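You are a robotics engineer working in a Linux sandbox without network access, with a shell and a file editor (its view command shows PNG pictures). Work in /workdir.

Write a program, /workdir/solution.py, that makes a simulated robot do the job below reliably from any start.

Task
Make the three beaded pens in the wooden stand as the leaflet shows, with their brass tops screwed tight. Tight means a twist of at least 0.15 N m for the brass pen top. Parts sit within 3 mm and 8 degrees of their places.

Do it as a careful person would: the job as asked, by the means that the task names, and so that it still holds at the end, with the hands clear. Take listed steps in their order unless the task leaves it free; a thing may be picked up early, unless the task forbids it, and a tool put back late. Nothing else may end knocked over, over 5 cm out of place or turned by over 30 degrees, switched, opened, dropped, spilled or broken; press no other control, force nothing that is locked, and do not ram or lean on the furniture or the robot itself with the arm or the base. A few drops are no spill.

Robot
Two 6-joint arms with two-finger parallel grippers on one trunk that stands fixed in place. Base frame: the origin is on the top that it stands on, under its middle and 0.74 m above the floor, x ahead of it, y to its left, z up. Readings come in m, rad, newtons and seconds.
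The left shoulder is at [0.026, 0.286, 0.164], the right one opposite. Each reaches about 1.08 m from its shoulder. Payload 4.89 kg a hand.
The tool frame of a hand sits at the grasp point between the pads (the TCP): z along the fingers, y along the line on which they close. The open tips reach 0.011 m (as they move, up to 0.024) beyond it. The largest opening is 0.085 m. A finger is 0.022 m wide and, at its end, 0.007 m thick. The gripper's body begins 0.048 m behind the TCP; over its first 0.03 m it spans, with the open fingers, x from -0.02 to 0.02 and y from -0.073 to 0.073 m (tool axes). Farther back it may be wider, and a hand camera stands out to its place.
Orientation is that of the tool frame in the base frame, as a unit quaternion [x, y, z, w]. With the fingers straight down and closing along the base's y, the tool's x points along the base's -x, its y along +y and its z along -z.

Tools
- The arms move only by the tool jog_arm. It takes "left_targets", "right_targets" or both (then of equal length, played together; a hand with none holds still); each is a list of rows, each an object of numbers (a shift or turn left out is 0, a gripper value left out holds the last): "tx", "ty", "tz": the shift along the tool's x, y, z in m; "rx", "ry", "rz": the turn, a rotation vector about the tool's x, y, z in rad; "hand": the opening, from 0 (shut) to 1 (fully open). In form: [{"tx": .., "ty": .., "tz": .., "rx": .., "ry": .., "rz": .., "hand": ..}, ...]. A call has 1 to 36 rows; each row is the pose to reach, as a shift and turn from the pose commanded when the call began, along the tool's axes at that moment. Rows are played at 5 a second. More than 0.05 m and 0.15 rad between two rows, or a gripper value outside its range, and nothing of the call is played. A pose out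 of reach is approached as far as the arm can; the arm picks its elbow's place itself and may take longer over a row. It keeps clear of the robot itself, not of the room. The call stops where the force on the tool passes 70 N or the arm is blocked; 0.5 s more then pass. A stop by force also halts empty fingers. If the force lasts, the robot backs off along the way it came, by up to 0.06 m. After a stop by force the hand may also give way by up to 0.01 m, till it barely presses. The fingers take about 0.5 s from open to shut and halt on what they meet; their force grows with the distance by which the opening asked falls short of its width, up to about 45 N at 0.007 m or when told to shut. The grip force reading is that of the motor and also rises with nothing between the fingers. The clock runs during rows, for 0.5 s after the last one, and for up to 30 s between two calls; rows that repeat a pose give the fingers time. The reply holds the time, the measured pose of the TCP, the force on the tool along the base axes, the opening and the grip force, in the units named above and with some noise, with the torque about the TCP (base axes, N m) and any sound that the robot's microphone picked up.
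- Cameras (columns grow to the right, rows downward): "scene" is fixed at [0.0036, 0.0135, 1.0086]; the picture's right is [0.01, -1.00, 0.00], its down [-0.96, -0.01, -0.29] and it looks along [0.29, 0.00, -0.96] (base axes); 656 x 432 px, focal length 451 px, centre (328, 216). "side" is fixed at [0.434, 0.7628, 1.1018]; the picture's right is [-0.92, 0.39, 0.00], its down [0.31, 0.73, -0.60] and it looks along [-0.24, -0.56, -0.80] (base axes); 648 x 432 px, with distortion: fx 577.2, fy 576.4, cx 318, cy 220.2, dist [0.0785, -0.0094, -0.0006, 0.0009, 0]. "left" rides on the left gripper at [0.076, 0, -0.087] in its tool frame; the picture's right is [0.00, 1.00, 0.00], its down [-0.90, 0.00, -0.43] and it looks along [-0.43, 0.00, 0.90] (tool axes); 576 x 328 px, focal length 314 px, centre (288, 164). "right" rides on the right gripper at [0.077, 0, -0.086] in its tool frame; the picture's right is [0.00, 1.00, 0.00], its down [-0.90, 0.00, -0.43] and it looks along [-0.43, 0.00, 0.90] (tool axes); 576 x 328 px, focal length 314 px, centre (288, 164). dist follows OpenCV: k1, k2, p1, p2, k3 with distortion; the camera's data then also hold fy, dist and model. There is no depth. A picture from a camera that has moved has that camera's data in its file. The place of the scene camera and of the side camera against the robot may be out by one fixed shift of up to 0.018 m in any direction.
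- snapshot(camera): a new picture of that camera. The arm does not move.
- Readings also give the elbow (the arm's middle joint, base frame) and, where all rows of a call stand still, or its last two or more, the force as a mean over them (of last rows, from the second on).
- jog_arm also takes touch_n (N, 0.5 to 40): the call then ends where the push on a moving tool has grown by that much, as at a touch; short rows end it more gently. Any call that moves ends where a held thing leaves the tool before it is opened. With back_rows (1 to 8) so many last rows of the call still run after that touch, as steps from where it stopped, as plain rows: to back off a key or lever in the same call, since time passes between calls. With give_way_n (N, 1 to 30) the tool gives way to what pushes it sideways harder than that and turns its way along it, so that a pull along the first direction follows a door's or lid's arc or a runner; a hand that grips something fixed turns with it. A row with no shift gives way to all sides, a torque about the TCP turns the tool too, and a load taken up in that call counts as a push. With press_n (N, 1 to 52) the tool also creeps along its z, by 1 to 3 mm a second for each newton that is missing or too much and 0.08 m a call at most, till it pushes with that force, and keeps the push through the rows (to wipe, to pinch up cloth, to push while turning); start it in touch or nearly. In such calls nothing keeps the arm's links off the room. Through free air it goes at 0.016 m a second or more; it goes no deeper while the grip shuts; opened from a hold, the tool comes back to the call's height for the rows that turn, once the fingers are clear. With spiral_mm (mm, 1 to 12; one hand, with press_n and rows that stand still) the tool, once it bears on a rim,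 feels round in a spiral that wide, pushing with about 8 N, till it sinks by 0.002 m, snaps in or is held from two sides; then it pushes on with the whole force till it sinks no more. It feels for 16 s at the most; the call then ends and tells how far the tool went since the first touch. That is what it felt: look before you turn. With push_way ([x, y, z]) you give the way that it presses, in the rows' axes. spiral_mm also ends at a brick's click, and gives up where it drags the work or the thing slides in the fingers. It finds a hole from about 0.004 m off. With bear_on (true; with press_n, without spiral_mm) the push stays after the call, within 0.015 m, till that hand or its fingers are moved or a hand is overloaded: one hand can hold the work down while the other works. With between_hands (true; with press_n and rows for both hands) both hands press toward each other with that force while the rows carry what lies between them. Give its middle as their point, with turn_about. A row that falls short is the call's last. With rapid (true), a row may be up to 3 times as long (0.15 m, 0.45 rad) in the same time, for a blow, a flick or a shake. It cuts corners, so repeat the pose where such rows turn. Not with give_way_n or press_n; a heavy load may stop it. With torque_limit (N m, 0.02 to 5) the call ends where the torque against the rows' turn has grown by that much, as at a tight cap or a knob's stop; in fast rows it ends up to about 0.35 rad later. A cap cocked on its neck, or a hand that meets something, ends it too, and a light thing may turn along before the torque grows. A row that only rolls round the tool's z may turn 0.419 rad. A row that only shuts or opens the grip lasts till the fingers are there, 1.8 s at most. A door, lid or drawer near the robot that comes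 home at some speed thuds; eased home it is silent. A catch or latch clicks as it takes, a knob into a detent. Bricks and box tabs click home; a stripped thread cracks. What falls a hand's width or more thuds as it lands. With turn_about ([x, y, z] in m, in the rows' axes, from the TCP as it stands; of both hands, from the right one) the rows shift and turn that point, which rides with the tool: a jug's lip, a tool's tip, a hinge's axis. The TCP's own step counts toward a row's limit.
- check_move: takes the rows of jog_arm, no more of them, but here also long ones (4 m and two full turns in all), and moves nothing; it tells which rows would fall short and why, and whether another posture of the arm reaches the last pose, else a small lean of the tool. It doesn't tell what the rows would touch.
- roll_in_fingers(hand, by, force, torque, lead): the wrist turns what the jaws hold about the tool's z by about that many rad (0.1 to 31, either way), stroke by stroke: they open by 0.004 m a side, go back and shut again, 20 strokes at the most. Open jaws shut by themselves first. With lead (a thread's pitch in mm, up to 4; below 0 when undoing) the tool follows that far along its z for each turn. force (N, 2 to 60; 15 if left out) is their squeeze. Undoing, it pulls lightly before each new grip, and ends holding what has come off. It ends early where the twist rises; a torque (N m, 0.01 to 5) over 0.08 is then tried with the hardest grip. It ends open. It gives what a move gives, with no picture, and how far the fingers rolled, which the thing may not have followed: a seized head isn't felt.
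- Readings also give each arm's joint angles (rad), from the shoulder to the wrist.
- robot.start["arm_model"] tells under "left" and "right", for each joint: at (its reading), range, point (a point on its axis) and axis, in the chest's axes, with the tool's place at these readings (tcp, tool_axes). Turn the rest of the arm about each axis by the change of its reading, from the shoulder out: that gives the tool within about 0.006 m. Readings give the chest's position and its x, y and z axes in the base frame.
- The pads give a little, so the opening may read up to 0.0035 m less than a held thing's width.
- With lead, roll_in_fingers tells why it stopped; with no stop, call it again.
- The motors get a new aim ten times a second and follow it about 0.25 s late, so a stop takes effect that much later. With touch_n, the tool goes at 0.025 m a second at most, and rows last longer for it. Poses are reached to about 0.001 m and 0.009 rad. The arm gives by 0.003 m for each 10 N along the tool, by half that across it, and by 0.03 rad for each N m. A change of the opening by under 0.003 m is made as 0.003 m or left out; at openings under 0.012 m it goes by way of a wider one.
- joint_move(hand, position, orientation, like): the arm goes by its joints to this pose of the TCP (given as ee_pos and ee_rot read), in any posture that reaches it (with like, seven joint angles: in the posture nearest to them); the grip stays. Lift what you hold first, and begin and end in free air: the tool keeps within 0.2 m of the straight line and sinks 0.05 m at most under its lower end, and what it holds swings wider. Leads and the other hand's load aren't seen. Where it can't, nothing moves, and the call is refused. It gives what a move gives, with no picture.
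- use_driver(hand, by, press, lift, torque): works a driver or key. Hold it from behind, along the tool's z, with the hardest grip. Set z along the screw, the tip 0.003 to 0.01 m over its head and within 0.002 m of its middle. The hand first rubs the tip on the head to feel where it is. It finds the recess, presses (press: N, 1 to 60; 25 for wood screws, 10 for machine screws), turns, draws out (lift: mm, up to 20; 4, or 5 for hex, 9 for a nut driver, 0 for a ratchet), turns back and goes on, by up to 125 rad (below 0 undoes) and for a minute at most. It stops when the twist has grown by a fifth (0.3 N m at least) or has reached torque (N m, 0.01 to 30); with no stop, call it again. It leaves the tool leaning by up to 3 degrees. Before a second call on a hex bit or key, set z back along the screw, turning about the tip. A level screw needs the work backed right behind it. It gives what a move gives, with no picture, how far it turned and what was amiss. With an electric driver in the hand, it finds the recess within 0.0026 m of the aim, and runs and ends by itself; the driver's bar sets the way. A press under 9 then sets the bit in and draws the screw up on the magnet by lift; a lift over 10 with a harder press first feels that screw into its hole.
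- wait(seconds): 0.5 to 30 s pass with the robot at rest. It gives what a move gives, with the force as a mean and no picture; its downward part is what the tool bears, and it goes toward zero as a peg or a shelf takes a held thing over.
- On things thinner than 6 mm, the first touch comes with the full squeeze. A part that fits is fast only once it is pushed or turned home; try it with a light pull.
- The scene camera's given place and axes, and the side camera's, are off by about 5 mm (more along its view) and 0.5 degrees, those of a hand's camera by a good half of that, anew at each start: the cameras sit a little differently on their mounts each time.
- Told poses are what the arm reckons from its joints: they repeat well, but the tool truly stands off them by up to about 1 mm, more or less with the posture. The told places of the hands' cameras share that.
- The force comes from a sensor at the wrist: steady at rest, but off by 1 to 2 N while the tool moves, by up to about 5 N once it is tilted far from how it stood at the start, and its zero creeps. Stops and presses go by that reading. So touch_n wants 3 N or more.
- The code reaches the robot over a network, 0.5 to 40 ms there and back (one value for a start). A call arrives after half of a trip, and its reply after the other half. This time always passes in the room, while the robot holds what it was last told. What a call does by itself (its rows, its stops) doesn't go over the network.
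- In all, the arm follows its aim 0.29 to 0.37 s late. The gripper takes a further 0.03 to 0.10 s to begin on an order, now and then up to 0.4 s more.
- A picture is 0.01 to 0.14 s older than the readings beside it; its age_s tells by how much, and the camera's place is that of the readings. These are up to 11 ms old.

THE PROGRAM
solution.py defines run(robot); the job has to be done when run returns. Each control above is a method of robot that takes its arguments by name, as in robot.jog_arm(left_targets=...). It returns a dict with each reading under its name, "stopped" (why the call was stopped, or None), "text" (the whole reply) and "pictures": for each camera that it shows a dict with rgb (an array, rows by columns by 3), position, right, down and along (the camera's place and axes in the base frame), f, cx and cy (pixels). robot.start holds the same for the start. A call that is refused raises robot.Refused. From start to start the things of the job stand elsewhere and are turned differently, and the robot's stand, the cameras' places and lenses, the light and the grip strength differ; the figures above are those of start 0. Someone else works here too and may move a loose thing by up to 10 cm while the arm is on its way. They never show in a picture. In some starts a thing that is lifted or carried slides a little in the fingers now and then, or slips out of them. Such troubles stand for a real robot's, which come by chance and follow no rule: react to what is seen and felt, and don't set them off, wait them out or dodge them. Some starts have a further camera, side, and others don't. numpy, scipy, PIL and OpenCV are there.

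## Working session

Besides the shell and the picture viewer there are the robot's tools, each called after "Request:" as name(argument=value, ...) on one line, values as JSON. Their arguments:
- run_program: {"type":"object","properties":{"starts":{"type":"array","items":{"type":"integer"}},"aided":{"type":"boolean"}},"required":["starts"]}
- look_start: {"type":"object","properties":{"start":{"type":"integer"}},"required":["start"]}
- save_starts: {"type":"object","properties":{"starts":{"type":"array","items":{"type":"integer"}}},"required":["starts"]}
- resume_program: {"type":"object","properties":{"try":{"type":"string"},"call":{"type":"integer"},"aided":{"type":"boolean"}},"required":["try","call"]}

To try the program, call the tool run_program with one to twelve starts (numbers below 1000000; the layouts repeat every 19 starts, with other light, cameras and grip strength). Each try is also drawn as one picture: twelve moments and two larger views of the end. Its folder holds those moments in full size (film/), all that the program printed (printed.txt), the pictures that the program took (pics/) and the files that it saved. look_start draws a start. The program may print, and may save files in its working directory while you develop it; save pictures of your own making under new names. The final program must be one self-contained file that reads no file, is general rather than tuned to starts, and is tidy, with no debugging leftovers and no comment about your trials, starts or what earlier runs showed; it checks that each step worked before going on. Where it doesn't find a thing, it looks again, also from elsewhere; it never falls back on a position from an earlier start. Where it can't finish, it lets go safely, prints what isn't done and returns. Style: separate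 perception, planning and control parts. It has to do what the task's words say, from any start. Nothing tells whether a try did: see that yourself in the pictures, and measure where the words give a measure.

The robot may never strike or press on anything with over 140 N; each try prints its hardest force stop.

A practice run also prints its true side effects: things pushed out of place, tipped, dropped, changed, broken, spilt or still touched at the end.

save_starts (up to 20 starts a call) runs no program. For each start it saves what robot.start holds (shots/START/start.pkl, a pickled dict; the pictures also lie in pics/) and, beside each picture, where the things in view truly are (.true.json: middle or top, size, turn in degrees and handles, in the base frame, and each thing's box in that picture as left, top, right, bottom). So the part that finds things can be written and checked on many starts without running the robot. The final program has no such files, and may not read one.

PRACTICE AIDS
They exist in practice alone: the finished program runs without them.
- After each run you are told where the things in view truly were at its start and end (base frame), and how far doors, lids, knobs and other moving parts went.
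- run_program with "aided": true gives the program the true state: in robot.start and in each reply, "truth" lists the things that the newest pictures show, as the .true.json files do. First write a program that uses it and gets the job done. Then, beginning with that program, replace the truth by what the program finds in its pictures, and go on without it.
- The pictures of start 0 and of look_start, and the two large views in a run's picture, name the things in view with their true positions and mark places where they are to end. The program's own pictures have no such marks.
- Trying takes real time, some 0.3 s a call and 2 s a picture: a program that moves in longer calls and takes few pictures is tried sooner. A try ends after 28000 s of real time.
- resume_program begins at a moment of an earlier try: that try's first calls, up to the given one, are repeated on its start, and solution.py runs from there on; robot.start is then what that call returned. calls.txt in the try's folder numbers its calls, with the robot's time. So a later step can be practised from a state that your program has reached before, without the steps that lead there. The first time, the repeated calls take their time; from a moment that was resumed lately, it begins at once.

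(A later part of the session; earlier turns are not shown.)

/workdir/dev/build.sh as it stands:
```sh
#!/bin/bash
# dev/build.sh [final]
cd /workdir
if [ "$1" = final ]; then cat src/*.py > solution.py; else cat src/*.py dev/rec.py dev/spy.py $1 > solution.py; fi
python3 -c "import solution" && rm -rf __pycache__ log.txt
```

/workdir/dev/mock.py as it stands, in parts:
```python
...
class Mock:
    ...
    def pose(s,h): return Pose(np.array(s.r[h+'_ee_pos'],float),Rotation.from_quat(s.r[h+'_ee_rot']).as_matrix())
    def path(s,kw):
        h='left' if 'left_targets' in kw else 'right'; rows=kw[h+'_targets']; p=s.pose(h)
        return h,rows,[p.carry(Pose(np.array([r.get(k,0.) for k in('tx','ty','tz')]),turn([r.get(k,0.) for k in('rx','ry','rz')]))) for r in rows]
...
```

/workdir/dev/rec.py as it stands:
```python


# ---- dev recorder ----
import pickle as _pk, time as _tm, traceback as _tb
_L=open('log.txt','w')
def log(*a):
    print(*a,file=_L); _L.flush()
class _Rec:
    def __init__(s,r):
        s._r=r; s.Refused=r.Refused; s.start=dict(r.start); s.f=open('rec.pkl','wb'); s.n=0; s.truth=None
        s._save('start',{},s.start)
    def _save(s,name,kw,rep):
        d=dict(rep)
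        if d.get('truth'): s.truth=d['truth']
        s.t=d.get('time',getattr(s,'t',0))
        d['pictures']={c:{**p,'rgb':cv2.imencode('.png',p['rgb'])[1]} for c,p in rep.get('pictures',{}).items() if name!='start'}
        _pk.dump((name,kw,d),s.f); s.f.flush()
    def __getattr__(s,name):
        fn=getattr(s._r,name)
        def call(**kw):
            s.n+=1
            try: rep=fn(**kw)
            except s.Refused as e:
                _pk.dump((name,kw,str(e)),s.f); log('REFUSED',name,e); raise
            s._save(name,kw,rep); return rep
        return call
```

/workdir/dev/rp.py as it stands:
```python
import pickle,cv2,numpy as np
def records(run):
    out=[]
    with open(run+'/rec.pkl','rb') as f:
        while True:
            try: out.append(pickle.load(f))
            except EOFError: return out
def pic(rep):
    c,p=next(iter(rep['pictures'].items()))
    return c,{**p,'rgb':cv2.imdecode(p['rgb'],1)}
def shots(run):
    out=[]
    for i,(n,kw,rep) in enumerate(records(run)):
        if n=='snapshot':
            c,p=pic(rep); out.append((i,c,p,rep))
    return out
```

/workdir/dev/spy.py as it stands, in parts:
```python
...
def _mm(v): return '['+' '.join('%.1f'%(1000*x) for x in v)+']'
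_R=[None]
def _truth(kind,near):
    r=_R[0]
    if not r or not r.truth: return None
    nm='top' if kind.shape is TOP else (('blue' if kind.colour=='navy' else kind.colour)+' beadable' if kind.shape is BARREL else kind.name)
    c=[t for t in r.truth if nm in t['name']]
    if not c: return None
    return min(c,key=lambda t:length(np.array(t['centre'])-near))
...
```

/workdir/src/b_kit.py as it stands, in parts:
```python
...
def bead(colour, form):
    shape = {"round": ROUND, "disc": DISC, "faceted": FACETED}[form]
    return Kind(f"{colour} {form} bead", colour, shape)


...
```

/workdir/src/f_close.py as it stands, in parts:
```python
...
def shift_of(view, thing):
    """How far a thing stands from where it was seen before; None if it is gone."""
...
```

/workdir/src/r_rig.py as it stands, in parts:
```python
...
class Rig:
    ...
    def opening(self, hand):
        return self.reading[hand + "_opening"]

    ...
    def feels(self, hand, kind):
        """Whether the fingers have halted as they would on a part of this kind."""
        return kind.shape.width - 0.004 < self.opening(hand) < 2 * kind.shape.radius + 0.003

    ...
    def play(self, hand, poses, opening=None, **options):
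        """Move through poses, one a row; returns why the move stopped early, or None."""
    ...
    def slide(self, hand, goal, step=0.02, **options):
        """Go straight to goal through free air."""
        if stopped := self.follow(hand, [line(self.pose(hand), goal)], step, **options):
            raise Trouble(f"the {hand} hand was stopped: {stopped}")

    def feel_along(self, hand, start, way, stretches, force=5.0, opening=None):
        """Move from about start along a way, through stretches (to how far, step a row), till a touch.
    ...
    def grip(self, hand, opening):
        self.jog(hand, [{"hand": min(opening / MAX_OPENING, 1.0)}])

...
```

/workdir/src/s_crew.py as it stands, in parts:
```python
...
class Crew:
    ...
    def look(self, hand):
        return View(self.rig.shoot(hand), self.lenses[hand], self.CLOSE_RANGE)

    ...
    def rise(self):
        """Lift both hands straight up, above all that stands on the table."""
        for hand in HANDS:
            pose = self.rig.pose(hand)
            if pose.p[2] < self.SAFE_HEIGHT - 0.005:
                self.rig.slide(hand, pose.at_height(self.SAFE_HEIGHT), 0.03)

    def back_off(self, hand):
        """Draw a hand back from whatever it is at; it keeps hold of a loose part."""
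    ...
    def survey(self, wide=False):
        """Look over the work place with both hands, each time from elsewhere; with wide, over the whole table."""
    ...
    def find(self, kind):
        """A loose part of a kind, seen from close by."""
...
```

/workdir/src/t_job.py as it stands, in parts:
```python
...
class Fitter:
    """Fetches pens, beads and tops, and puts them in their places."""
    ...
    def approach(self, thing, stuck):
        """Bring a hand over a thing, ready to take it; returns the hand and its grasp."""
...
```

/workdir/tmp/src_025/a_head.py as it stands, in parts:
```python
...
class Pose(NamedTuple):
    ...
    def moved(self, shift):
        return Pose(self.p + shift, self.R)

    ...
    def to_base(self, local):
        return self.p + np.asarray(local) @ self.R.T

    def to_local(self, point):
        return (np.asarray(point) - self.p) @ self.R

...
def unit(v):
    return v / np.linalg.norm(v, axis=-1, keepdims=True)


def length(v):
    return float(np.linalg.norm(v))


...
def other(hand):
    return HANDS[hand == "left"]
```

```bash
cd /workdir; dev/L 027_start6 170 | grep -v take_in; echo; dev/L 027_start11 170 | grep -v take_in
```

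```text
  #25 t28 fit_stand [336.1 -26.2 0.0] tilt 0.0 sup 0.79 hits 229 d[0.1 -2.2 0.0]
  #25 t28 reaches red round bead 943 left cost 0.5
  #33 t68 study_part red round bead n2 [343.7 288.3 21.3] tilt 5.1 sup 0.87 hits 98 ERR[-0.3 0.3 0.3] ttilt 5
OFF red round bead 3.38745646000936
  #33 t68 reaches red round bead 485 left cost 0.8
  #39 t92 feel_along right went 40.7 of 48.0 z 32.9 off [-0.6 -0.2] F [0.0, 0.8, 1.8] stopped in row 18 
preload [-1.5, -0.7, 11.5] [0.3305 0.2384 0.0328]
  #43 t97 shift_of [-0.1 -0.6 0.0] ERR[0.6 -0.2 0.3] ttilt 1
  #45 t101 feel_along left went 33.7 of 34.0 z 39.4 off [-0.6 0.3] F [-0.3, 0.0, 0.6] 
  #47 t105 burden left -0.60 [-0.2, -0.1, 0.6]
  #49 t107 as_gripped [-1.5 0.1 18.7] size_err[1.5 -0.1 -2.1] ERR[0.3 -0.4 -0.7] ttilt 3
pull 0 [-0.4 -0.7 0.0] [2.2, -0.8, 0.2] mate [-4.1, 1.2, 12.2] 33.0 op 16.8 None
pull 1 [-0.5 -0.5 1.6] [1.9, -1.2, -2.2] mate [-3.2, 1.4, 12.1] 33.0 op 16.8 None
pull 2 [-0.5 -0.5 2.6] [-1.0, -0.1, -4.1] mate [-2.3, 1.8, 12.5] 33.0 op 17.3 None
pull 3 [-0.3 -0.2 5.7] [1.7, -0.6, -2.8] mate [-2.3, 3.1, 10.9] 33.0 op 17.3 None
pull 4 [-0.4 -0.5 6.7] [2.3, -1.0, -3.0] mate [-2.5, 3.2, 11.3] 33.1 op 17.3 None
  #55 t114 jog TROUBLE the red round bead slipped out of the left hand
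GAVE UP the red round bead slipped out of the left hand
END calls 55 t 114

  #25 t30 fit_stand [342.0 -92.9 0.0] tilt 0.0 sup 0.81 hits 238 d[2.0 -0.9 0.0]
  #25 t30 reaches blue round bead 906 left cost 0.5
  #31 t66 study_part blue round bead n2 [297.7 239.2 25.4] tilt 5.8 sup 0.80 hits 94 ERR[-0.3 0.2 0.4] ttilt 5
OFF blue round bead 2.0849143223690176
  #31 t66 reaches blue round bead 319 left cost 0.3
  #37 t85 feel_along right went 40.0 of 48.0 z 33.6 off [0.1 0.6] F [0.0, 1.8, 0.0] stopped in row 17 
preload [-2.0, -0.2, 11.5] [0.3197 0.1546 0.0335]
  #41 t90 shift_of [-0.5 0.3 0.0] ERR[-0.8 0.4 1.4] ttilt 10
  #43 t94 feel_along left went 34.0 of 34.0 z 43.3 off [-0.5 0.3] F [0.4, 0.0, -0.3] 
  #45 t99 burden left 0.40 [0.2, 0.1, -0.4]
  #47 t100 as_gripped [1.0 0.2 17.4] size_err[-0.6 -0.0 0.6] ERR[-3.2 1.5 2.4] ttilt 9
pull 0 [0.6 -0.4 1.4] [0.7, 3.1, -0.8] mate [-2.0, -1.2, 12.0] 33.6 op 17.3 None
pull 1 [0.4 0.0 2.6] [0.3, 3.0, -1.9] mate [-1.6, 0.7, 10.8] 33.6 op 17.3 None
pull 2 [0.3 -0.1 4.3] [0.4, 1.0, -2.2] mate [-0.9, 2.2, 10.2] 33.6 op 17.3 None
  #51 t106 jog TROUBLE the blue round bead slipped out of the left hand
GAVE UP the blue round bead slipped out of the left hand
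  #51 t106 reaches brass top 620 right cost 0.6
  #63 t126 study_part brass top n2 [307.5 -284.3 22.7] tilt 2.4 sup 0.90 hits 67 ERR[0.5 -0.3 0.7] ttilt 0
OFF brass top 4.179559769107982
  #63 t126 reaches brass top 66 left cost 0.6
  #67 t139 feel_along right went 40.2 of 48.0 z 34.3 off [0.3 -0.1] F [-0.1, 2.1, 0.6] stopped in row 15 
preload [-3.9, 5.5, 19.8] [ 0.3076 -0.3666  0.0342]
  #71 t147 shift_of [-0.8 -0.2 0.0] ERR[-0.2 0.5 -0.8] ttilt 2
  #73 t151 feel_along left went 34.0 of 34.0 z 39.2 off [-0.0 -0.6] F [-0.1, -0.2, 0.3] 
  #75 t156 burden left -0.30 [-0.3, 0.0, 0.3]
  #77 t157 as_gripped [-0.1 0.2 18.1] size_err[0.3 -0.0 -0.4] ERR[-0.1 0.4 -0.7] ttilt 3
pull 0 [0.0 0.0 0.1] [0.1, -0.1, -2.9] mate [-3.7, 5.5, 19.6] 34.2 op 16.1 None
pull 1 [-0.1 0.0 0.2] [2.4, 1.1, -5.1] mate [-3.5, 5.2, 19.5] 34.2 op 16.1 None
pull 2 [0.3 0.2 1.0] [0.6, -0.2, -9.9] mate [-3.9, 5.3, 20.6] 34.4 op 16.1 None
pull 3 [0.1 0.2 2.4] [0.2, -0.3, -11.0] mate [-4.2, 5.2, 22.2] 34.8 op 16.1 None
pull 4 [0.0 0.1 3.6] [0.3, -0.8, -11.9] mate [-5.2, 5.8, 24.3] 35.3 op 16.1 None
pull 5 [0.2 0.0 4.7] [0.3, -0.7, -12.5] mate [-5.4, 5.6, 25.7] 35.8 op 16.1 None
pull 6 [0.2 -0.3 5.9] [0.4, -0.6, -13.0] mate [-5.7, 6.1, 27.1] 36.2 op 16.1 None
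pull 7 [0.1 -0.3 7.5] [0.7, -0.1, -13.8] mate [-5.8, 6.1, 28.4] 36.6 op 16.1 None
pull 8 [0.1 -0.6 9.0] [0.4, -0.5, -14.7] mate [-6.5, 6.3, 30.1] 37.1 op 16.1 None
pull 9 [-0.3 0.3 13.9] [0.1, 0.1, -0.1] mate [-2.2, -0.2, 18.8] 34.3 op 16.1 None
  #90 t175 take left opening 16.1
  #98 t196 feel_along left went 31.2 of 32.0 z 25.2 off [0.1 -0.4] F [0.3, 0.0, -0.3] 
  #100 t200 set_down 
END calls 100 t 200
```

```bash
cd /workdir; dev/C 027_start6 48 55 | cut -c1-330; dev/C 027_start11 48 51 | cut -c1-330; ls runs/027_start6 runs/027_start6/film; python3 - <<'EOF'
import sys; sys.path.insert(0,'/workdir/dev')
from rp import *
for run,a,b in (('027_start6',47,55),('027_start11',45,52)):
    r=records('/workdir/runs/'+run)
    for i in range(a,b+1):
        rep=r[i][2]
        if 'left_finger_force' in rep: print(i,r[i][0],rep['left_finger_force'],rep['left_opening'],rep['left_torque'],rep['right_contact_force'],rep['right_ee_pos'])
EOF
```

```text
#48 jog_arm {'left_targets': '1 rows last {}'}
   t 106.8 [0.3453, 0.2891, 0.0399] F [-1.2, 1.3, 9.1] T [-0.59, -0.14, -0.05] o 0.0168
#49 snapshot {'camera': 'left'}
#50 jog_arm {'left_targets': "3 rows last {'ty': -0.0001, 'tz': -0.0015}"}
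   t 108.1 [0.3449, 0.2884, 0.0399] F [2.2, -0.8, 0.2] T [-0.04, -0.1, 0.11] o 0.0168
#51 jog_arm {'left_targets': "3 rows last {'ty': -0.0001, 'tz': -0.0015}"}
   t 109.3 [0.3448, 0.2886, 0.0415] F [1.9, -1.2, -2.2] T [0.06, -0.01, 0.08] o 0.0168
#52 jog_arm {'left_targets': "3 rows last {'ty': -0.0001, 'tz': -0.0015}"}
   t 110.5 [0.3448, 0.2886, 0.0425] F [-1.0, -0.1, -4.1] T [0.19, 0.14, 0.04] o 0.0173
#53 jog_arm {'left_targets': "3 rows last {'ty': -0.0001, 'tz': -0.0015}"}
   t 111.8 [0.345, 0.2889, 0.0456] F [1.7, -0.6, -2.8] T [-0.19, -0.2, 0.05] o 0.0173
#54 jog_arm {'left_targets': "3 rows last {'ty': -0.0001, 'tz': -0.0015}"}
   t 113.0 [0.3449, 0.2886, 0.0466] F [2.3, -1.0, -3.0] T [-0.43, -0.31, 0.01] o 0.0173
#55 jog_arm {'left_targets': "3 rows last {'ty': -0.0001, 'tz': -0.0015}"}
   t 114.1 [0.3445, 0.2901, 0.0554] F [-2.1, 0.0, 0.1] T [0.0, -0.23, 0.01] o 0.0
    stops so far: 1, the hardest at 97 N | stopped in row 3 (left hand): the force on the tool passed its limit at 97 N (the readings are from after the stop); the commanded pose is now the measured one
#48 jog_arm {'left_targets': "3 rows last {'tx': -0.0002, 'tz': -0.0015}"}
   t 101.0 [0.2966, 0.2401, 0.0442] F [0.7, 3.1, -0.8] T [0.06, 0.0, 0.0] o 0.0173
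#49 jog_arm {'left_targets': "3 rows last {'tx': -0.0002, 'tz': -0.0015}"}
   t 102.3 [0.2964, 0.2405, 0.0454] F [0.3, 3.0, -1.9] T [-0.23, 0.11, -0.03] o 0.0173
#50 jog_arm {'left_targets': "3 rows last {'tx': -0.0002, 'tz': -0.0015}"}
   t 103.5 [0.2963, 0.2404, 0.0471] F [0.4, 1.0, -2.2] T [-0.05, 0.08, -0.02] o 0.0173
#51 jog_arm {'left_targets': "3 rows last {'tx': -0.0002, 'tz': -0.0015}"}
   t 105.5 [0.2974, 0.2397, 0.0534] F [0.6, 1.0, 0.1] T [-0.09, 0.06, 0.0] o 0.0
    stopped in row 3 (left hand): the held thing left the tool; the commanded pose is now the measured one
runs/027_start6:
calls.txt
film
film.png
log.txt
pics
printed.txt
rec.pkl
solution.py

runs/027_start6/film:
00_0s.png
01_6s.png
02_19s.png
03_26s.png
04_58s.png
05_65s.png
06_86s.png
07_92s.png
08_97s.png
09_102s.png
10_114s.png
11_114s.png
47 wait 0.1 0.0255 [0.03, -0.03, 0.0] [-1.2, -0.9, 11.9] [0.3305, 0.2384, 0.0328]
48 jog_arm 40.1 0.0168 [-0.59, -0.14, -0.05] [-1.8, 1.1, 11.1] [0.3305, 0.2383, 0.033]
50 jog_arm 42.2 0.0168 [-0.04, -0.1, 0.11] [-4.1, 1.2, 12.2] [0.3296, 0.2389, 0.033]
51 jog_arm 42.0 0.0168 [0.06, -0.01, 0.08] [-3.2, 1.4, 12.1] [0.33, 0.2386, 0.033]
52 jog_arm 41.9 0.0173 [0.19, 0.14, 0.04] [-2.3, 1.8, 12.5] [0.3303, 0.2391, 0.033]
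53 jog_arm 41.3 0.0173 [-0.19, -0.2, 0.05] [-2.3, 3.1, 10.9] [0.3304, 0.2391, 0.033]
54 jog_arm 41.9 0.0173 [-0.43, -0.31, 0.01] [-2.5, 3.2, 11.3] [0.3304, 0.239, 0.0331]
55 jog_arm 33.9 0.0 [0.0, -0.23, 0.01] [-0.9, 1.2, 2.0] [0.3307, 0.2389, 0.033]
45 wait 0.0 0.0248 [-0.02, 0.03, 0.01] [-2.1, -0.3, 12.0] [0.3197, 0.1546, 0.0335]
46 jog_arm 45.6 0.0173 [0.26, -0.06, 0.05] [-2.1, -0.4, 11.8] [0.32, 0.1546, 0.0335]
48 jog_arm 44.7 0.0173 [0.06, 0.0, 0.0] [-2.0, -1.2, 12.0] [0.3201, 0.1542, 0.0336]
49 jog_arm 44.3 0.0173 [-0.23, 0.11, -0.03] [-1.6, 0.7, 10.8] [0.3201, 0.1543, 0.0336]
50 jog_arm 44.8 0.0173 [-0.05, 0.08, -0.02] [-0.9, 2.2, 10.2] [0.3202, 0.1542, 0.0336]
51 jog_arm 35.9 0.0 [-0.09, 0.06, 0.0] [-0.3, 2.6, 0.2] [0.3203, 0.1543, 0.0336]
```

View /workdir/runs/027_start6/film.png

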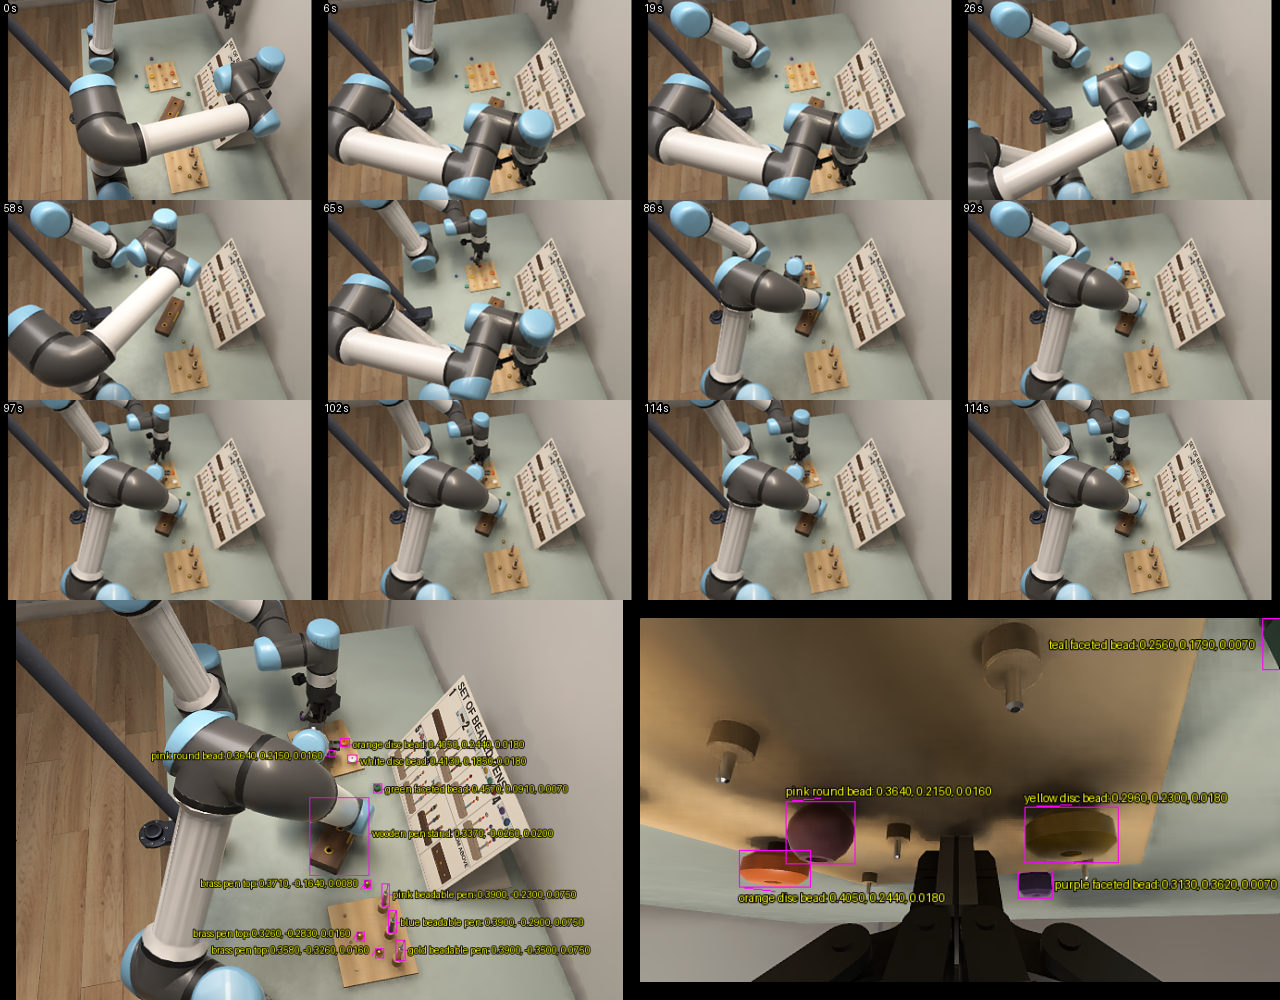

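```bash
cd /workdir; cat > dev/e16.py <<'EOF'

def _row(pose,shift,rz=0.,**k):
    t=shift@pose.R; return dict(tx=float(t[0]),ty=float(t[1]),tz=float(t[2]),rz=float(rz),**k)
def _try(job,t,variant):
    f,c=job.fitter,job.crew; rig=c.rig; Fitter.PRESS_FORCE=35.
    pegs=np.vstack([b.pose.to_base(b.pegs) for b in c.scene.boards]); peg=pegs[np.linalg.norm((pegs-t.pose.p)[:,:2],axis=1).argmin()]
    off=(peg-t.pose.p)*[1,1,0]; log('VARIANT',variant,t.kind.name,'off',_mm(off),'z %.1f tilt %.0f'%(1000*t.pose.p[2],np.degrees(t.tilt)))
    if length(off)<.0016: return True
    hand,grasp=f.approach(t,True)
    shift=shift_of(c.look(hand),t)
    if shift is None: shift=np.zeros(3)
    start,far=grasp.pose.moved(shift+0.85*grasp.back),0.85*length(grasp.back)
    rig.play(hand,[start,start],grasp.opening)
    rig.feel_along(hand,start,-unit(grasp.back),[(far-0.018,0.005),(far+.002,0.003)])
    low=rig.pose(hand); z=np.zeros(3); log('off in tool',_mm(off@low.R))
    shut=[_row(low,z,hand=0.),_row(low,z)]
    if variant=='A': rows=shut+[_row(low,h*UP) for h in (.012,.024,.035,.035)]
    if variant=='B': rows=shut+[_row(low,k*unit(off)+h*UP) for k,h in ((.003,0),(.006,.001),(.006,.002),(.003,.006),(.003,.016),(.003,.03),(.003,.035),(.003,.035))]
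    if variant=='C': rows=shut+[_row(low,h*UP,rz) for h,rz in ((.003,.14),(.008,.28),(.014,.42),(.024,.42),(.035,.42),(.035,.42))]
    st=rig.jog(hand,rows); r=rig.reading
    log('RESULT',variant,'op %.1f'%(1000*rig.opening(hand)),r[hand+'_contact_force'],r[hand+'_torque'],'mate',r[other(hand)+'_contact_force'],'z %.1f'%(1000*rig.pose(hand).p[2]),st,'heard' in r['text'])
    v=c.look(hand); tr=_truth(t.kind,t.pose.p); log('  truth',tr and (tr['centre'],tr.get('tilt')),'in tool',tr and _mm(rig.pose(hand).to_local(tr['centre'])))
    ok=rig.feels(hand,t.kind) and r[hand+'_contact_force'][2]>-2.5
    if ok: return True
    rig.slide(hand,low,.004); rig.grip(hand,.03); rig.slide(hand,low.moved(.05*UP)); c.back_off(other(hand))
def run(robot):
    _R[0]=r=_Rec(robot)
    try:
        job=Job(r); c=job.crew; c.rise(); c.survey()
        k=int(robot.start['pictures']['scene']['rgb'].sum())%3
        kind=bead('red','round') if c.scene.stand.p[1]>-.06 else bead('blue','round')
        for variant in ('ABC'*2)[k:k+3]:
            try:
                if _try(job,c.find(kind),variant): break
            except Trouble as e: log('GAVE UP',e); break
    except Exception: log(_tb.format_exc()); print(_tb.format_exc()[-300:])
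    log('END calls %d t %.0f'%(r.n,r.t))
EOF
dev/build.sh dev/e16.py
```

```text
(no output)
```

Request:
run_program(starts=[6,25,44,11,30,49], aided=true)

```text
start 6: the program ran to its end; ended at 111 s after 48 calls; force stops 1, the hardest at 72 N; side effects: pn board a is still touched; pn bead00 does not stay where it was left; picture: runs/028_start6/film.png
truly, at the start (base frame, m): wooden pen stand middle [0.337, -0.026, 0.02], turned 55.0 degrees; red round bead middle [0.344, 0.288, 0.021], turned 154.0 degrees; white disc bead middle [0.404, 0.172, 0.018], turned -89.0 degrees; green faceted bead middle [0.457, 0.091, 0.007], turned -135.0 degrees; gold beadable pen middle [0.39, -0.35, 0.075], turned -90.0 degrees; teal faceted bead middle [0.256, 0.179, 0.007], turned -133.0 degrees; blue round bead middle [0.212, 0.255, 0.008], turned 124.0 degrees; orange disc bead middle [0.402, 0.232, 0.018], turned -89.0 degrees; pink beadable pen middle [0.39, -0.23, 0.075], turned -90.0 degrees; yellow disc bead middle [0.292, 0.23, 0.018], turned -89.0 degrees; purple faceted bead middle [0.313, 0.362, 0.007], turned 117.0 degrees; pink round bead middle [0.363, 0.197, 0.016], turned -79.0 degrees; blue beadable pen middle [0.39, -0.29, 0.075], turned -90.0 degrees; brass pen top middle [0.371, -0.164, 0.008], turned -145.0 degrees; brass pen top middle [0.358, -0.326, 0.016], turned -74.0 degrees; brass pen top middle [0.326, -0.283, 0.016], turned 152.0 degrees
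truly, at the end (base frame, m): wooden pen stand middle [0.337, -0.026, 0.02], turned 55.0 degrees; red round bead middle [0.345, 0.288, 0.021], turned 149.0 degrees; white disc bead middle [0.405, 0.172, 0.018], turned -89.0 degrees; green faceted bead middle [0.457, 0.091, 0.007], turned -135.0 degrees; gold beadable pen middle [0.39, -0.35, 0.075], turned -90.0 degrees; teal faceted bead middle [0.256, 0.179, 0.007], turned -133.0 degrees; blue round bead middle [0.212, 0.255, 0.008], turned 124.0 degrees; orange disc bead middle [0.403, 0.232, 0.018], turned -89.0 degrees; pink beadable pen middle [0.39, -0.23, 0.075], turned -90.0 degrees; yellow disc bead middle [0.293, 0.23, 0.018], turned -89.0 degrees; purple faceted bead middle [0.313, 0.362, 0.007], turned 117.0 degrees; pink round bead middle [0.364, 0.198, 0.016], turned -78.0 degrees; blue beadable pen middle [0.39, -0.29, 0.075], turned -90.0 degrees; brass pen top middle [0.371, -0.164, 0.008], turned -145.0 degrees; brass pen top middle [0.358, -0.326, 0.016], turned -74.0 degrees; brass pen top middle [0.326, -0.283, 0.016], turned 152.0 degrees

start 25: the program ran to its end; ended at 231 s after 107 calls; force stops 0; side effects: none; picture: runs/028_start25/film.png
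truly, at the start (base frame, m): wooden pen stand middle [0.337, -0.026, 0.02], turned 55.0 degrees; red round bead middle [0.344, 0.288, 0.021], turned 154.0 degrees; white disc bead middle [0.404, 0.172, 0.018], turned -89.0 degrees; green faceted bead middle [0.457, 0.091, 0.007], turned -135.0 degrees; gold beadable pen middle [0.39, -0.35, 0.075], turned -90.0 degrees; teal faceted bead middle [0.256, 0.179, 0.007], turned -133.0 degrees; blue round bead middle [0.212, 0.255, 0.008], turned 124.0 degrees; orange disc bead middle [0.402, 0.232, 0.018], turned -89.0 degrees; pink beadable pen middle [0.39, -0.23, 0.075], turned -90.0 degrees; yellow disc bead middle [0.292, 0.23, 0.018], turned -89.0 degrees; purple faceted bead middle [0.313, 0.362, 0.007], turned 117.0 degrees; pink round bead middle [0.363, 0.197, 0.016], turned -79.0 degrees; blue beadable pen middle [0.39, -0.29, 0.075], turned -90.0 degrees; brass pen top middle [0.371, -0.164, 0.008], turned -145.0 degrees; brass pen top middle [0.358, -0.326, 0.016], turned -74.0 degrees; brass pen top middle [0.326, -0.283, 0.016], turned 152.0 degrees
truly, at the end (base frame, m): wooden pen stand middle [0.337, -0.026, 0.02], turned 55.0 degrees; red round bead middle [0.344, 0.291, 0.021], turned 120.0 degrees; white disc bead middle [0.406, 0.174, 0.018], turned -88.0 degrees; green faceted bead middle [0.457, 0.091, 0.007], turned -135.0 degrees; gold beadable pen middle [0.39, -0.35, 0.075], turned -90.0 degrees; teal faceted bead middle [0.256, 0.179, 0.007], turned -133.0 degrees; blue round bead middle [0.212, 0.255, 0.008], turned 124.0 degrees; orange disc bead middle [0.404, 0.234, 0.018], turned -86.0 degrees; pink beadable pen middle [0.39, -0.23, 0.075], turned -90.0 degrees; yellow disc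 bead middle [0.294, 0.231, 0.018], turned -88.0 degrees; purple faceted bead middle [0.313, 0.362, 0.007], turned 117.0 degrees; pink round bead middle [0.366, 0.199, 0.016], turned -78.0 degrees; blue beadable pen middle [0.39, -0.29, 0.075], turned -90.0 degrees; brass pen top middle [0.371, -0.164, 0.008], turned -145.0 degrees; brass pen top middle [0.358, -0.326, 0.016], turned -74.0 degrees; brass pen top middle [0.326, -0.283, 0.016], turned 152.0 degrees

start 44: the program ran to its end; ended at 183 s after 85 calls; force stops 0; side effects: none; picture: runs/028_start44/film.png
truly, at the start (base frame, m): wooden pen stand middle [0.337, -0.026, 0.02], turned 55.0 degrees; red round bead middle [0.344, 0.288, 0.021], turned 154.0 degrees; white disc bead middle [0.404, 0.172, 0.018], turned -89.0 degrees; green faceted bead middle [0.457, 0.091, 0.007], turned -135.0 degrees; gold beadable pen middle [0.39, -0.35, 0.075], turned -90.0 degrees; teal faceted bead middle [0.256, 0.179, 0.007], turned -133.0 degrees; blue round bead middle [0.212, 0.255, 0.008], turned 124.0 degrees; orange disc bead middle [0.402, 0.232, 0.018], turned -89.0 degrees; pink beadable pen middle [0.39, -0.23, 0.075], turned -90.0 degrees; yellow disc bead middle [0.292, 0.23, 0.018], turned -89.0 degrees; purple faceted bead middle [0.313, 0.362, 0.007], turned 117.0 degrees; pink round bead middle [0.363, 0.197, 0.016], turned -79.0 degrees; blue beadable pen middle [0.39, -0.29, 0.075], turned -90.0 degrees; brass pen top middle [0.371, -0.164, 0.008], turned -145.0 degrees; brass pen top middle [0.358, -0.326, 0.016], turned -74.0 degrees; brass pen top middle [0.326, -0.283, 0.016], turned 152.0 degrees
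truly, at the end (base frame, m): wooden pen stand middle [0.337, -0.026, 0.02], turned 55.0 degrees; red round bead middle [0.337, 0.276, 0.017], turned 131.0 degrees; white disc bead middle [0.404, 0.171, 0.018], turned -90.0 degrees; green faceted bead middle [0.457, 0.091, 0.007], turned -135.0 degrees; gold beadable pen middle [0.39, -0.35, 0.075], turned -90.0 degrees; teal faceted bead middle [0.256, 0.179, 0.007], turned -133.0 degrees; blue round bead middle [0.212, 0.255, 0.008], turned 124.0 degrees; orange disc bead middle [0.404, 0.231, 0.018], turned -89.0 degrees; pink beadable pen middle [0.39, -0.23, 0.075], turned -90.0 degrees; yellow disc bead middle [0.293, 0.23, 0.018], turned -89.0 degrees; purple faceted bead middle [0.313, 0.362, 0.007], turned 117.0 degrees; pink round bead middle [0.363, 0.197, 0.016], turned -80.0 degrees; blue beadable pen middle [0.39, -0.29, 0.075], turned -90.0 degrees; brass pen top middle [0.371, -0.164, 0.008], turned -145.0 degrees; brass pen top middle [0.358, -0.326, 0.016], turned -74.0 degrees; brass pen top middle [0.326, -0.283, 0.016], turned 152.0 degrees

start 11: the program ran to its end; ended at 170 s after 87 calls; force stops 1, the hardest at 70 N; side effects: none; picture: runs/028_start11/film.png
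truly, at the start (base frame, m): wooden pen stand middle [0.342, -0.093, 0.02], turned 90.0 degrees; red round bead middle [0.343, 0.19, 0.016], turned 87.0 degrees; white disc bead middle [0.405, 0.12, 0.018], turned -90.0 degrees; green faceted bead middle [0.273, 0.308, 0.007], turned 168.0 degrees; gold beadable pen middle [0.39, -0.4, 0.075], turned -90.0 degrees; teal faceted bead middle [0.493, 0.274, 0.007], turned 53.0 degrees; blue round bead middle [0.298, 0.239, 0.021], turned -128.0 degrees; orange disc bead middle [0.405, 0.18, 0.018], turned -90.0 degrees; pink beadable pen middle [0.39, -0.28, 0.075], turned -90.0 degrees; yellow disc bead middle [0.295, 0.18, 0.018], turned -90.0 degrees; purple faceted bead middle [0.275, 0.055, 0.007], turned 108.0 degrees; pink round bead middle [0.353, 0.147, 0.016], turned -96.0 degrees; blue beadable pen middle [0.39, -0.34, 0.075], turned -90.0 degrees; brass pen top middle [0.232, -0.375, 0.008], turned 85.0 degrees; brass pen top middle [0.307, -0.284, 0.022], turned 65.0 degrees; brass pen top middle [0.335, -0.34, 0.016], turned 13.0 degrees
truly, at the end (base frame, m): wooden pen stand middle [0.342, -0.093, 0.02], turned 90.0 degrees; red round bead middle [0.348, 0.176, 0.016], turned 86.0 degrees; white disc bead middle [0.409, 0.104, 0.018], turned -91.0 degrees; green faceted bead middle [0.273, 0.308, 0.007], turned 168.0 degrees; gold beadable pen middle [0.39, -0.4, 0.075], turned -90.0 degrees; teal faceted bead middle [0.493, 0.274, 0.007], turned 53.0 degrees; blue round bead middle [0.331, 0.208, 0.016], turned -90.0 degrees; orange disc bead middle [0.41, 0.165, 0.018], turned -91.0 degrees; pink beadable pen middle [0.39, -0.28, 0.075], turned -90.0 degrees; yellow disc bead middle [0.3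, 0.167, 0.018], turned -92.0 degrees; purple faceted bead middle [0.275, 0.055, 0.007], turned 108.0 degrees; pink round bead middle [0.357, 0.133, 0.016], turned -98.0 degrees; blue beadable pen middle [0.39, -0.34, 0.075], turned -90.0 degrees; brass pen top middle [0.232, -0.375, 0.008], turned 85.0 degrees; brass pen top middle [0.307, -0.284, 0.022], turned 65.0 degrees; brass pen top middle [0.335, -0.34, 0.016], turned 13.0 degrees

start 30: the program ran to its end; ended at 152 s after 74 calls; force stops 1, the hardest at 84 N; side effects: pn board a is still touched; picture: runs/028_start30/film.png
truly, at the start (base frame, m): wooden pen stand middle [0.342, -0.093, 0.02], turned 90.0 degrees; red round bead middle [0.343, 0.19, 0.016], turned 87.0 degrees; white disc bead middle [0.405, 0.12, 0.018], turned -90.0 degrees; green faceted bead middle [0.273, 0.308, 0.007], turned 168.0 degrees; gold beadable pen middle [0.39, -0.4, 0.075], turned -90.0 degrees; teal faceted bead middle [0.493, 0.274, 0.007], turned 53.0 degrees; blue round bead middle [0.298, 0.239, 0.021], turned -128.0 degrees; orange disc bead middle [0.405, 0.18, 0.018], turned -90.0 degrees; pink beadable pen middle [0.39, -0.28, 0.075], turned -90.0 degrees; yellow disc bead middle [0.295, 0.18, 0.018], turned -90.0 degrees; purple faceted bead middle [0.275, 0.055, 0.007], turned 108.0 degrees; pink round bead middle [0.353, 0.147, 0.016], turned -96.0 degrees; blue beadable pen middle [0.39, -0.34, 0.075], turned -90.0 degrees; brass pen top middle [0.232, -0.375, 0.008], turned 85.0 degrees; brass pen top middle [0.307, -0.284, 0.022], turned 65.0 degrees; brass pen top middle [0.335, -0.34, 0.016], turned 13.0 degrees
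truly, at the end (base frame, m): wooden pen stand middle [0.342, -0.093, 0.02], turned 90.0 degrees; red round bead middle [0.345, 0.191, 0.016], turned 87.0 degrees; white disc bead middle [0.407, 0.12, 0.018], turned -91.0 degrees; green faceted bead middle [0.273, 0.308, 0.007], turned 168.0 degrees; gold beadable pen middle [0.39, -0.4, 0.075], turned -90.0 degrees; teal faceted bead middle [0.493, 0.274, 0.007], turned 53.0 degrees; blue round bead middle [0.302, 0.238, 0.023], turned -149.0 degrees; orange disc bead middle [0.408, 0.18, 0.018], turned -91.0 degrees; pink beadable pen middle [0.39, -0.28, 0.075], turned -90.0 degrees; yellow disc bead middle [0.297, 0.181, 0.018], turned -90.0 degrees; purple faceted bead middle [0.275, 0.055, 0.007], turned 108.0 degrees; pink round bead middle [0.355, 0.148, 0.016], turned -97.0 degrees; blue beadable pen middle [0.39, -0.34, 0.075], turned -90.0 degrees; brass pen top middle [0.232, -0.375, 0.008], turned 85.0 degrees; brass pen top middle [0.307, -0.284, 0.022], turned 65.0 degrees; brass pen top middle [0.335, -0.34, 0.016], turned 13.0 degrees

start 49: the program ran to its end; ended at 212 s after 105 calls; force stops 0; side effects: none; picture: runs/028_start49/film.png
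truly, at the start (base frame, m): wooden pen stand middle [0.342, -0.093, 0.02], turned 90.0 degrees; red round bead middle [0.343, 0.19, 0.016], turned 87.0 degrees; white disc bead middle [0.405, 0.12, 0.018], turned -90.0 degrees; green faceted bead middle [0.273, 0.308, 0.007], turned 168.0 degrees; gold beadable pen middle [0.39, -0.4, 0.075], turned -90.0 degrees; teal faceted bead middle [0.493, 0.274, 0.007], turned 53.0 degrees; blue round bead middle [0.298, 0.239, 0.021], turned -128.0 degrees; orange disc bead middle [0.405, 0.18, 0.018], turned -90.0 degrees; pink beadable pen middle [0.39, -0.28, 0.075], turned -90.0 degrees; yellow disc bead middle [0.295, 0.18, 0.018], turned -90.0 degrees; purple faceted bead middle [0.275, 0.055, 0.007], turned 108.0 degrees; pink round bead middle [0.353, 0.147, 0.016], turned -96.0 degrees; blue beadable pen middle [0.39, -0.34, 0.075], turned -90.0 degrees; brass pen top middle [0.232, -0.375, 0.008], turned 85.0 degrees; brass pen top middle [0.307, -0.284, 0.022], turned 65.0 degrees; brass pen top middle [0.335, -0.34, 0.016], turned 13.0 degrees
truly, at the end (base frame, m): wooden pen stand middle [0.342, -0.093, 0.02], turned 90.0 degrees; red round bead middle [0.351, 0.18, 0.016], turned 88.0 degrees; white disc bead middle [0.414, 0.111, 0.018], turned -90.0 degrees; green faceted bead middle [0.273, 0.308, 0.007], turned 168.0 degrees; gold beadable pen middle [0.39, -0.4, 0.075], turned -90.0 degrees; teal faceted bead middle [0.493, 0.274, 0.007], turned 53.0 degrees; blue round bead middle [0.308, 0.226, 0.021], turned -158.0 degrees; orange disc bead middle [0.414, 0.171, 0.018], turned -90.0 degrees; pink beadable pen middle [0.39, -0.28, 0.075], turned -90.0 degrees; yellow disc bead middle [0.304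, 0.17, 0.018], turned -88.0 degrees; purple faceted bead middle [0.275, 0.055, 0.007], turned 108.0 degrees; pink round bead middle [0.362, 0.137, 0.016], turned -95.0 degrees; blue beadable pen middle [0.39, -0.34, 0.075], turned -90.0 degrees; brass pen top middle [0.232, -0.375, 0.008], turned 85.0 degrees; brass pen top middle [0.307, -0.284, 0.022], turned 65.0 degrees; brass pen top middle [0.335, -0.34, 0.016], turned 13.0 degrees
```

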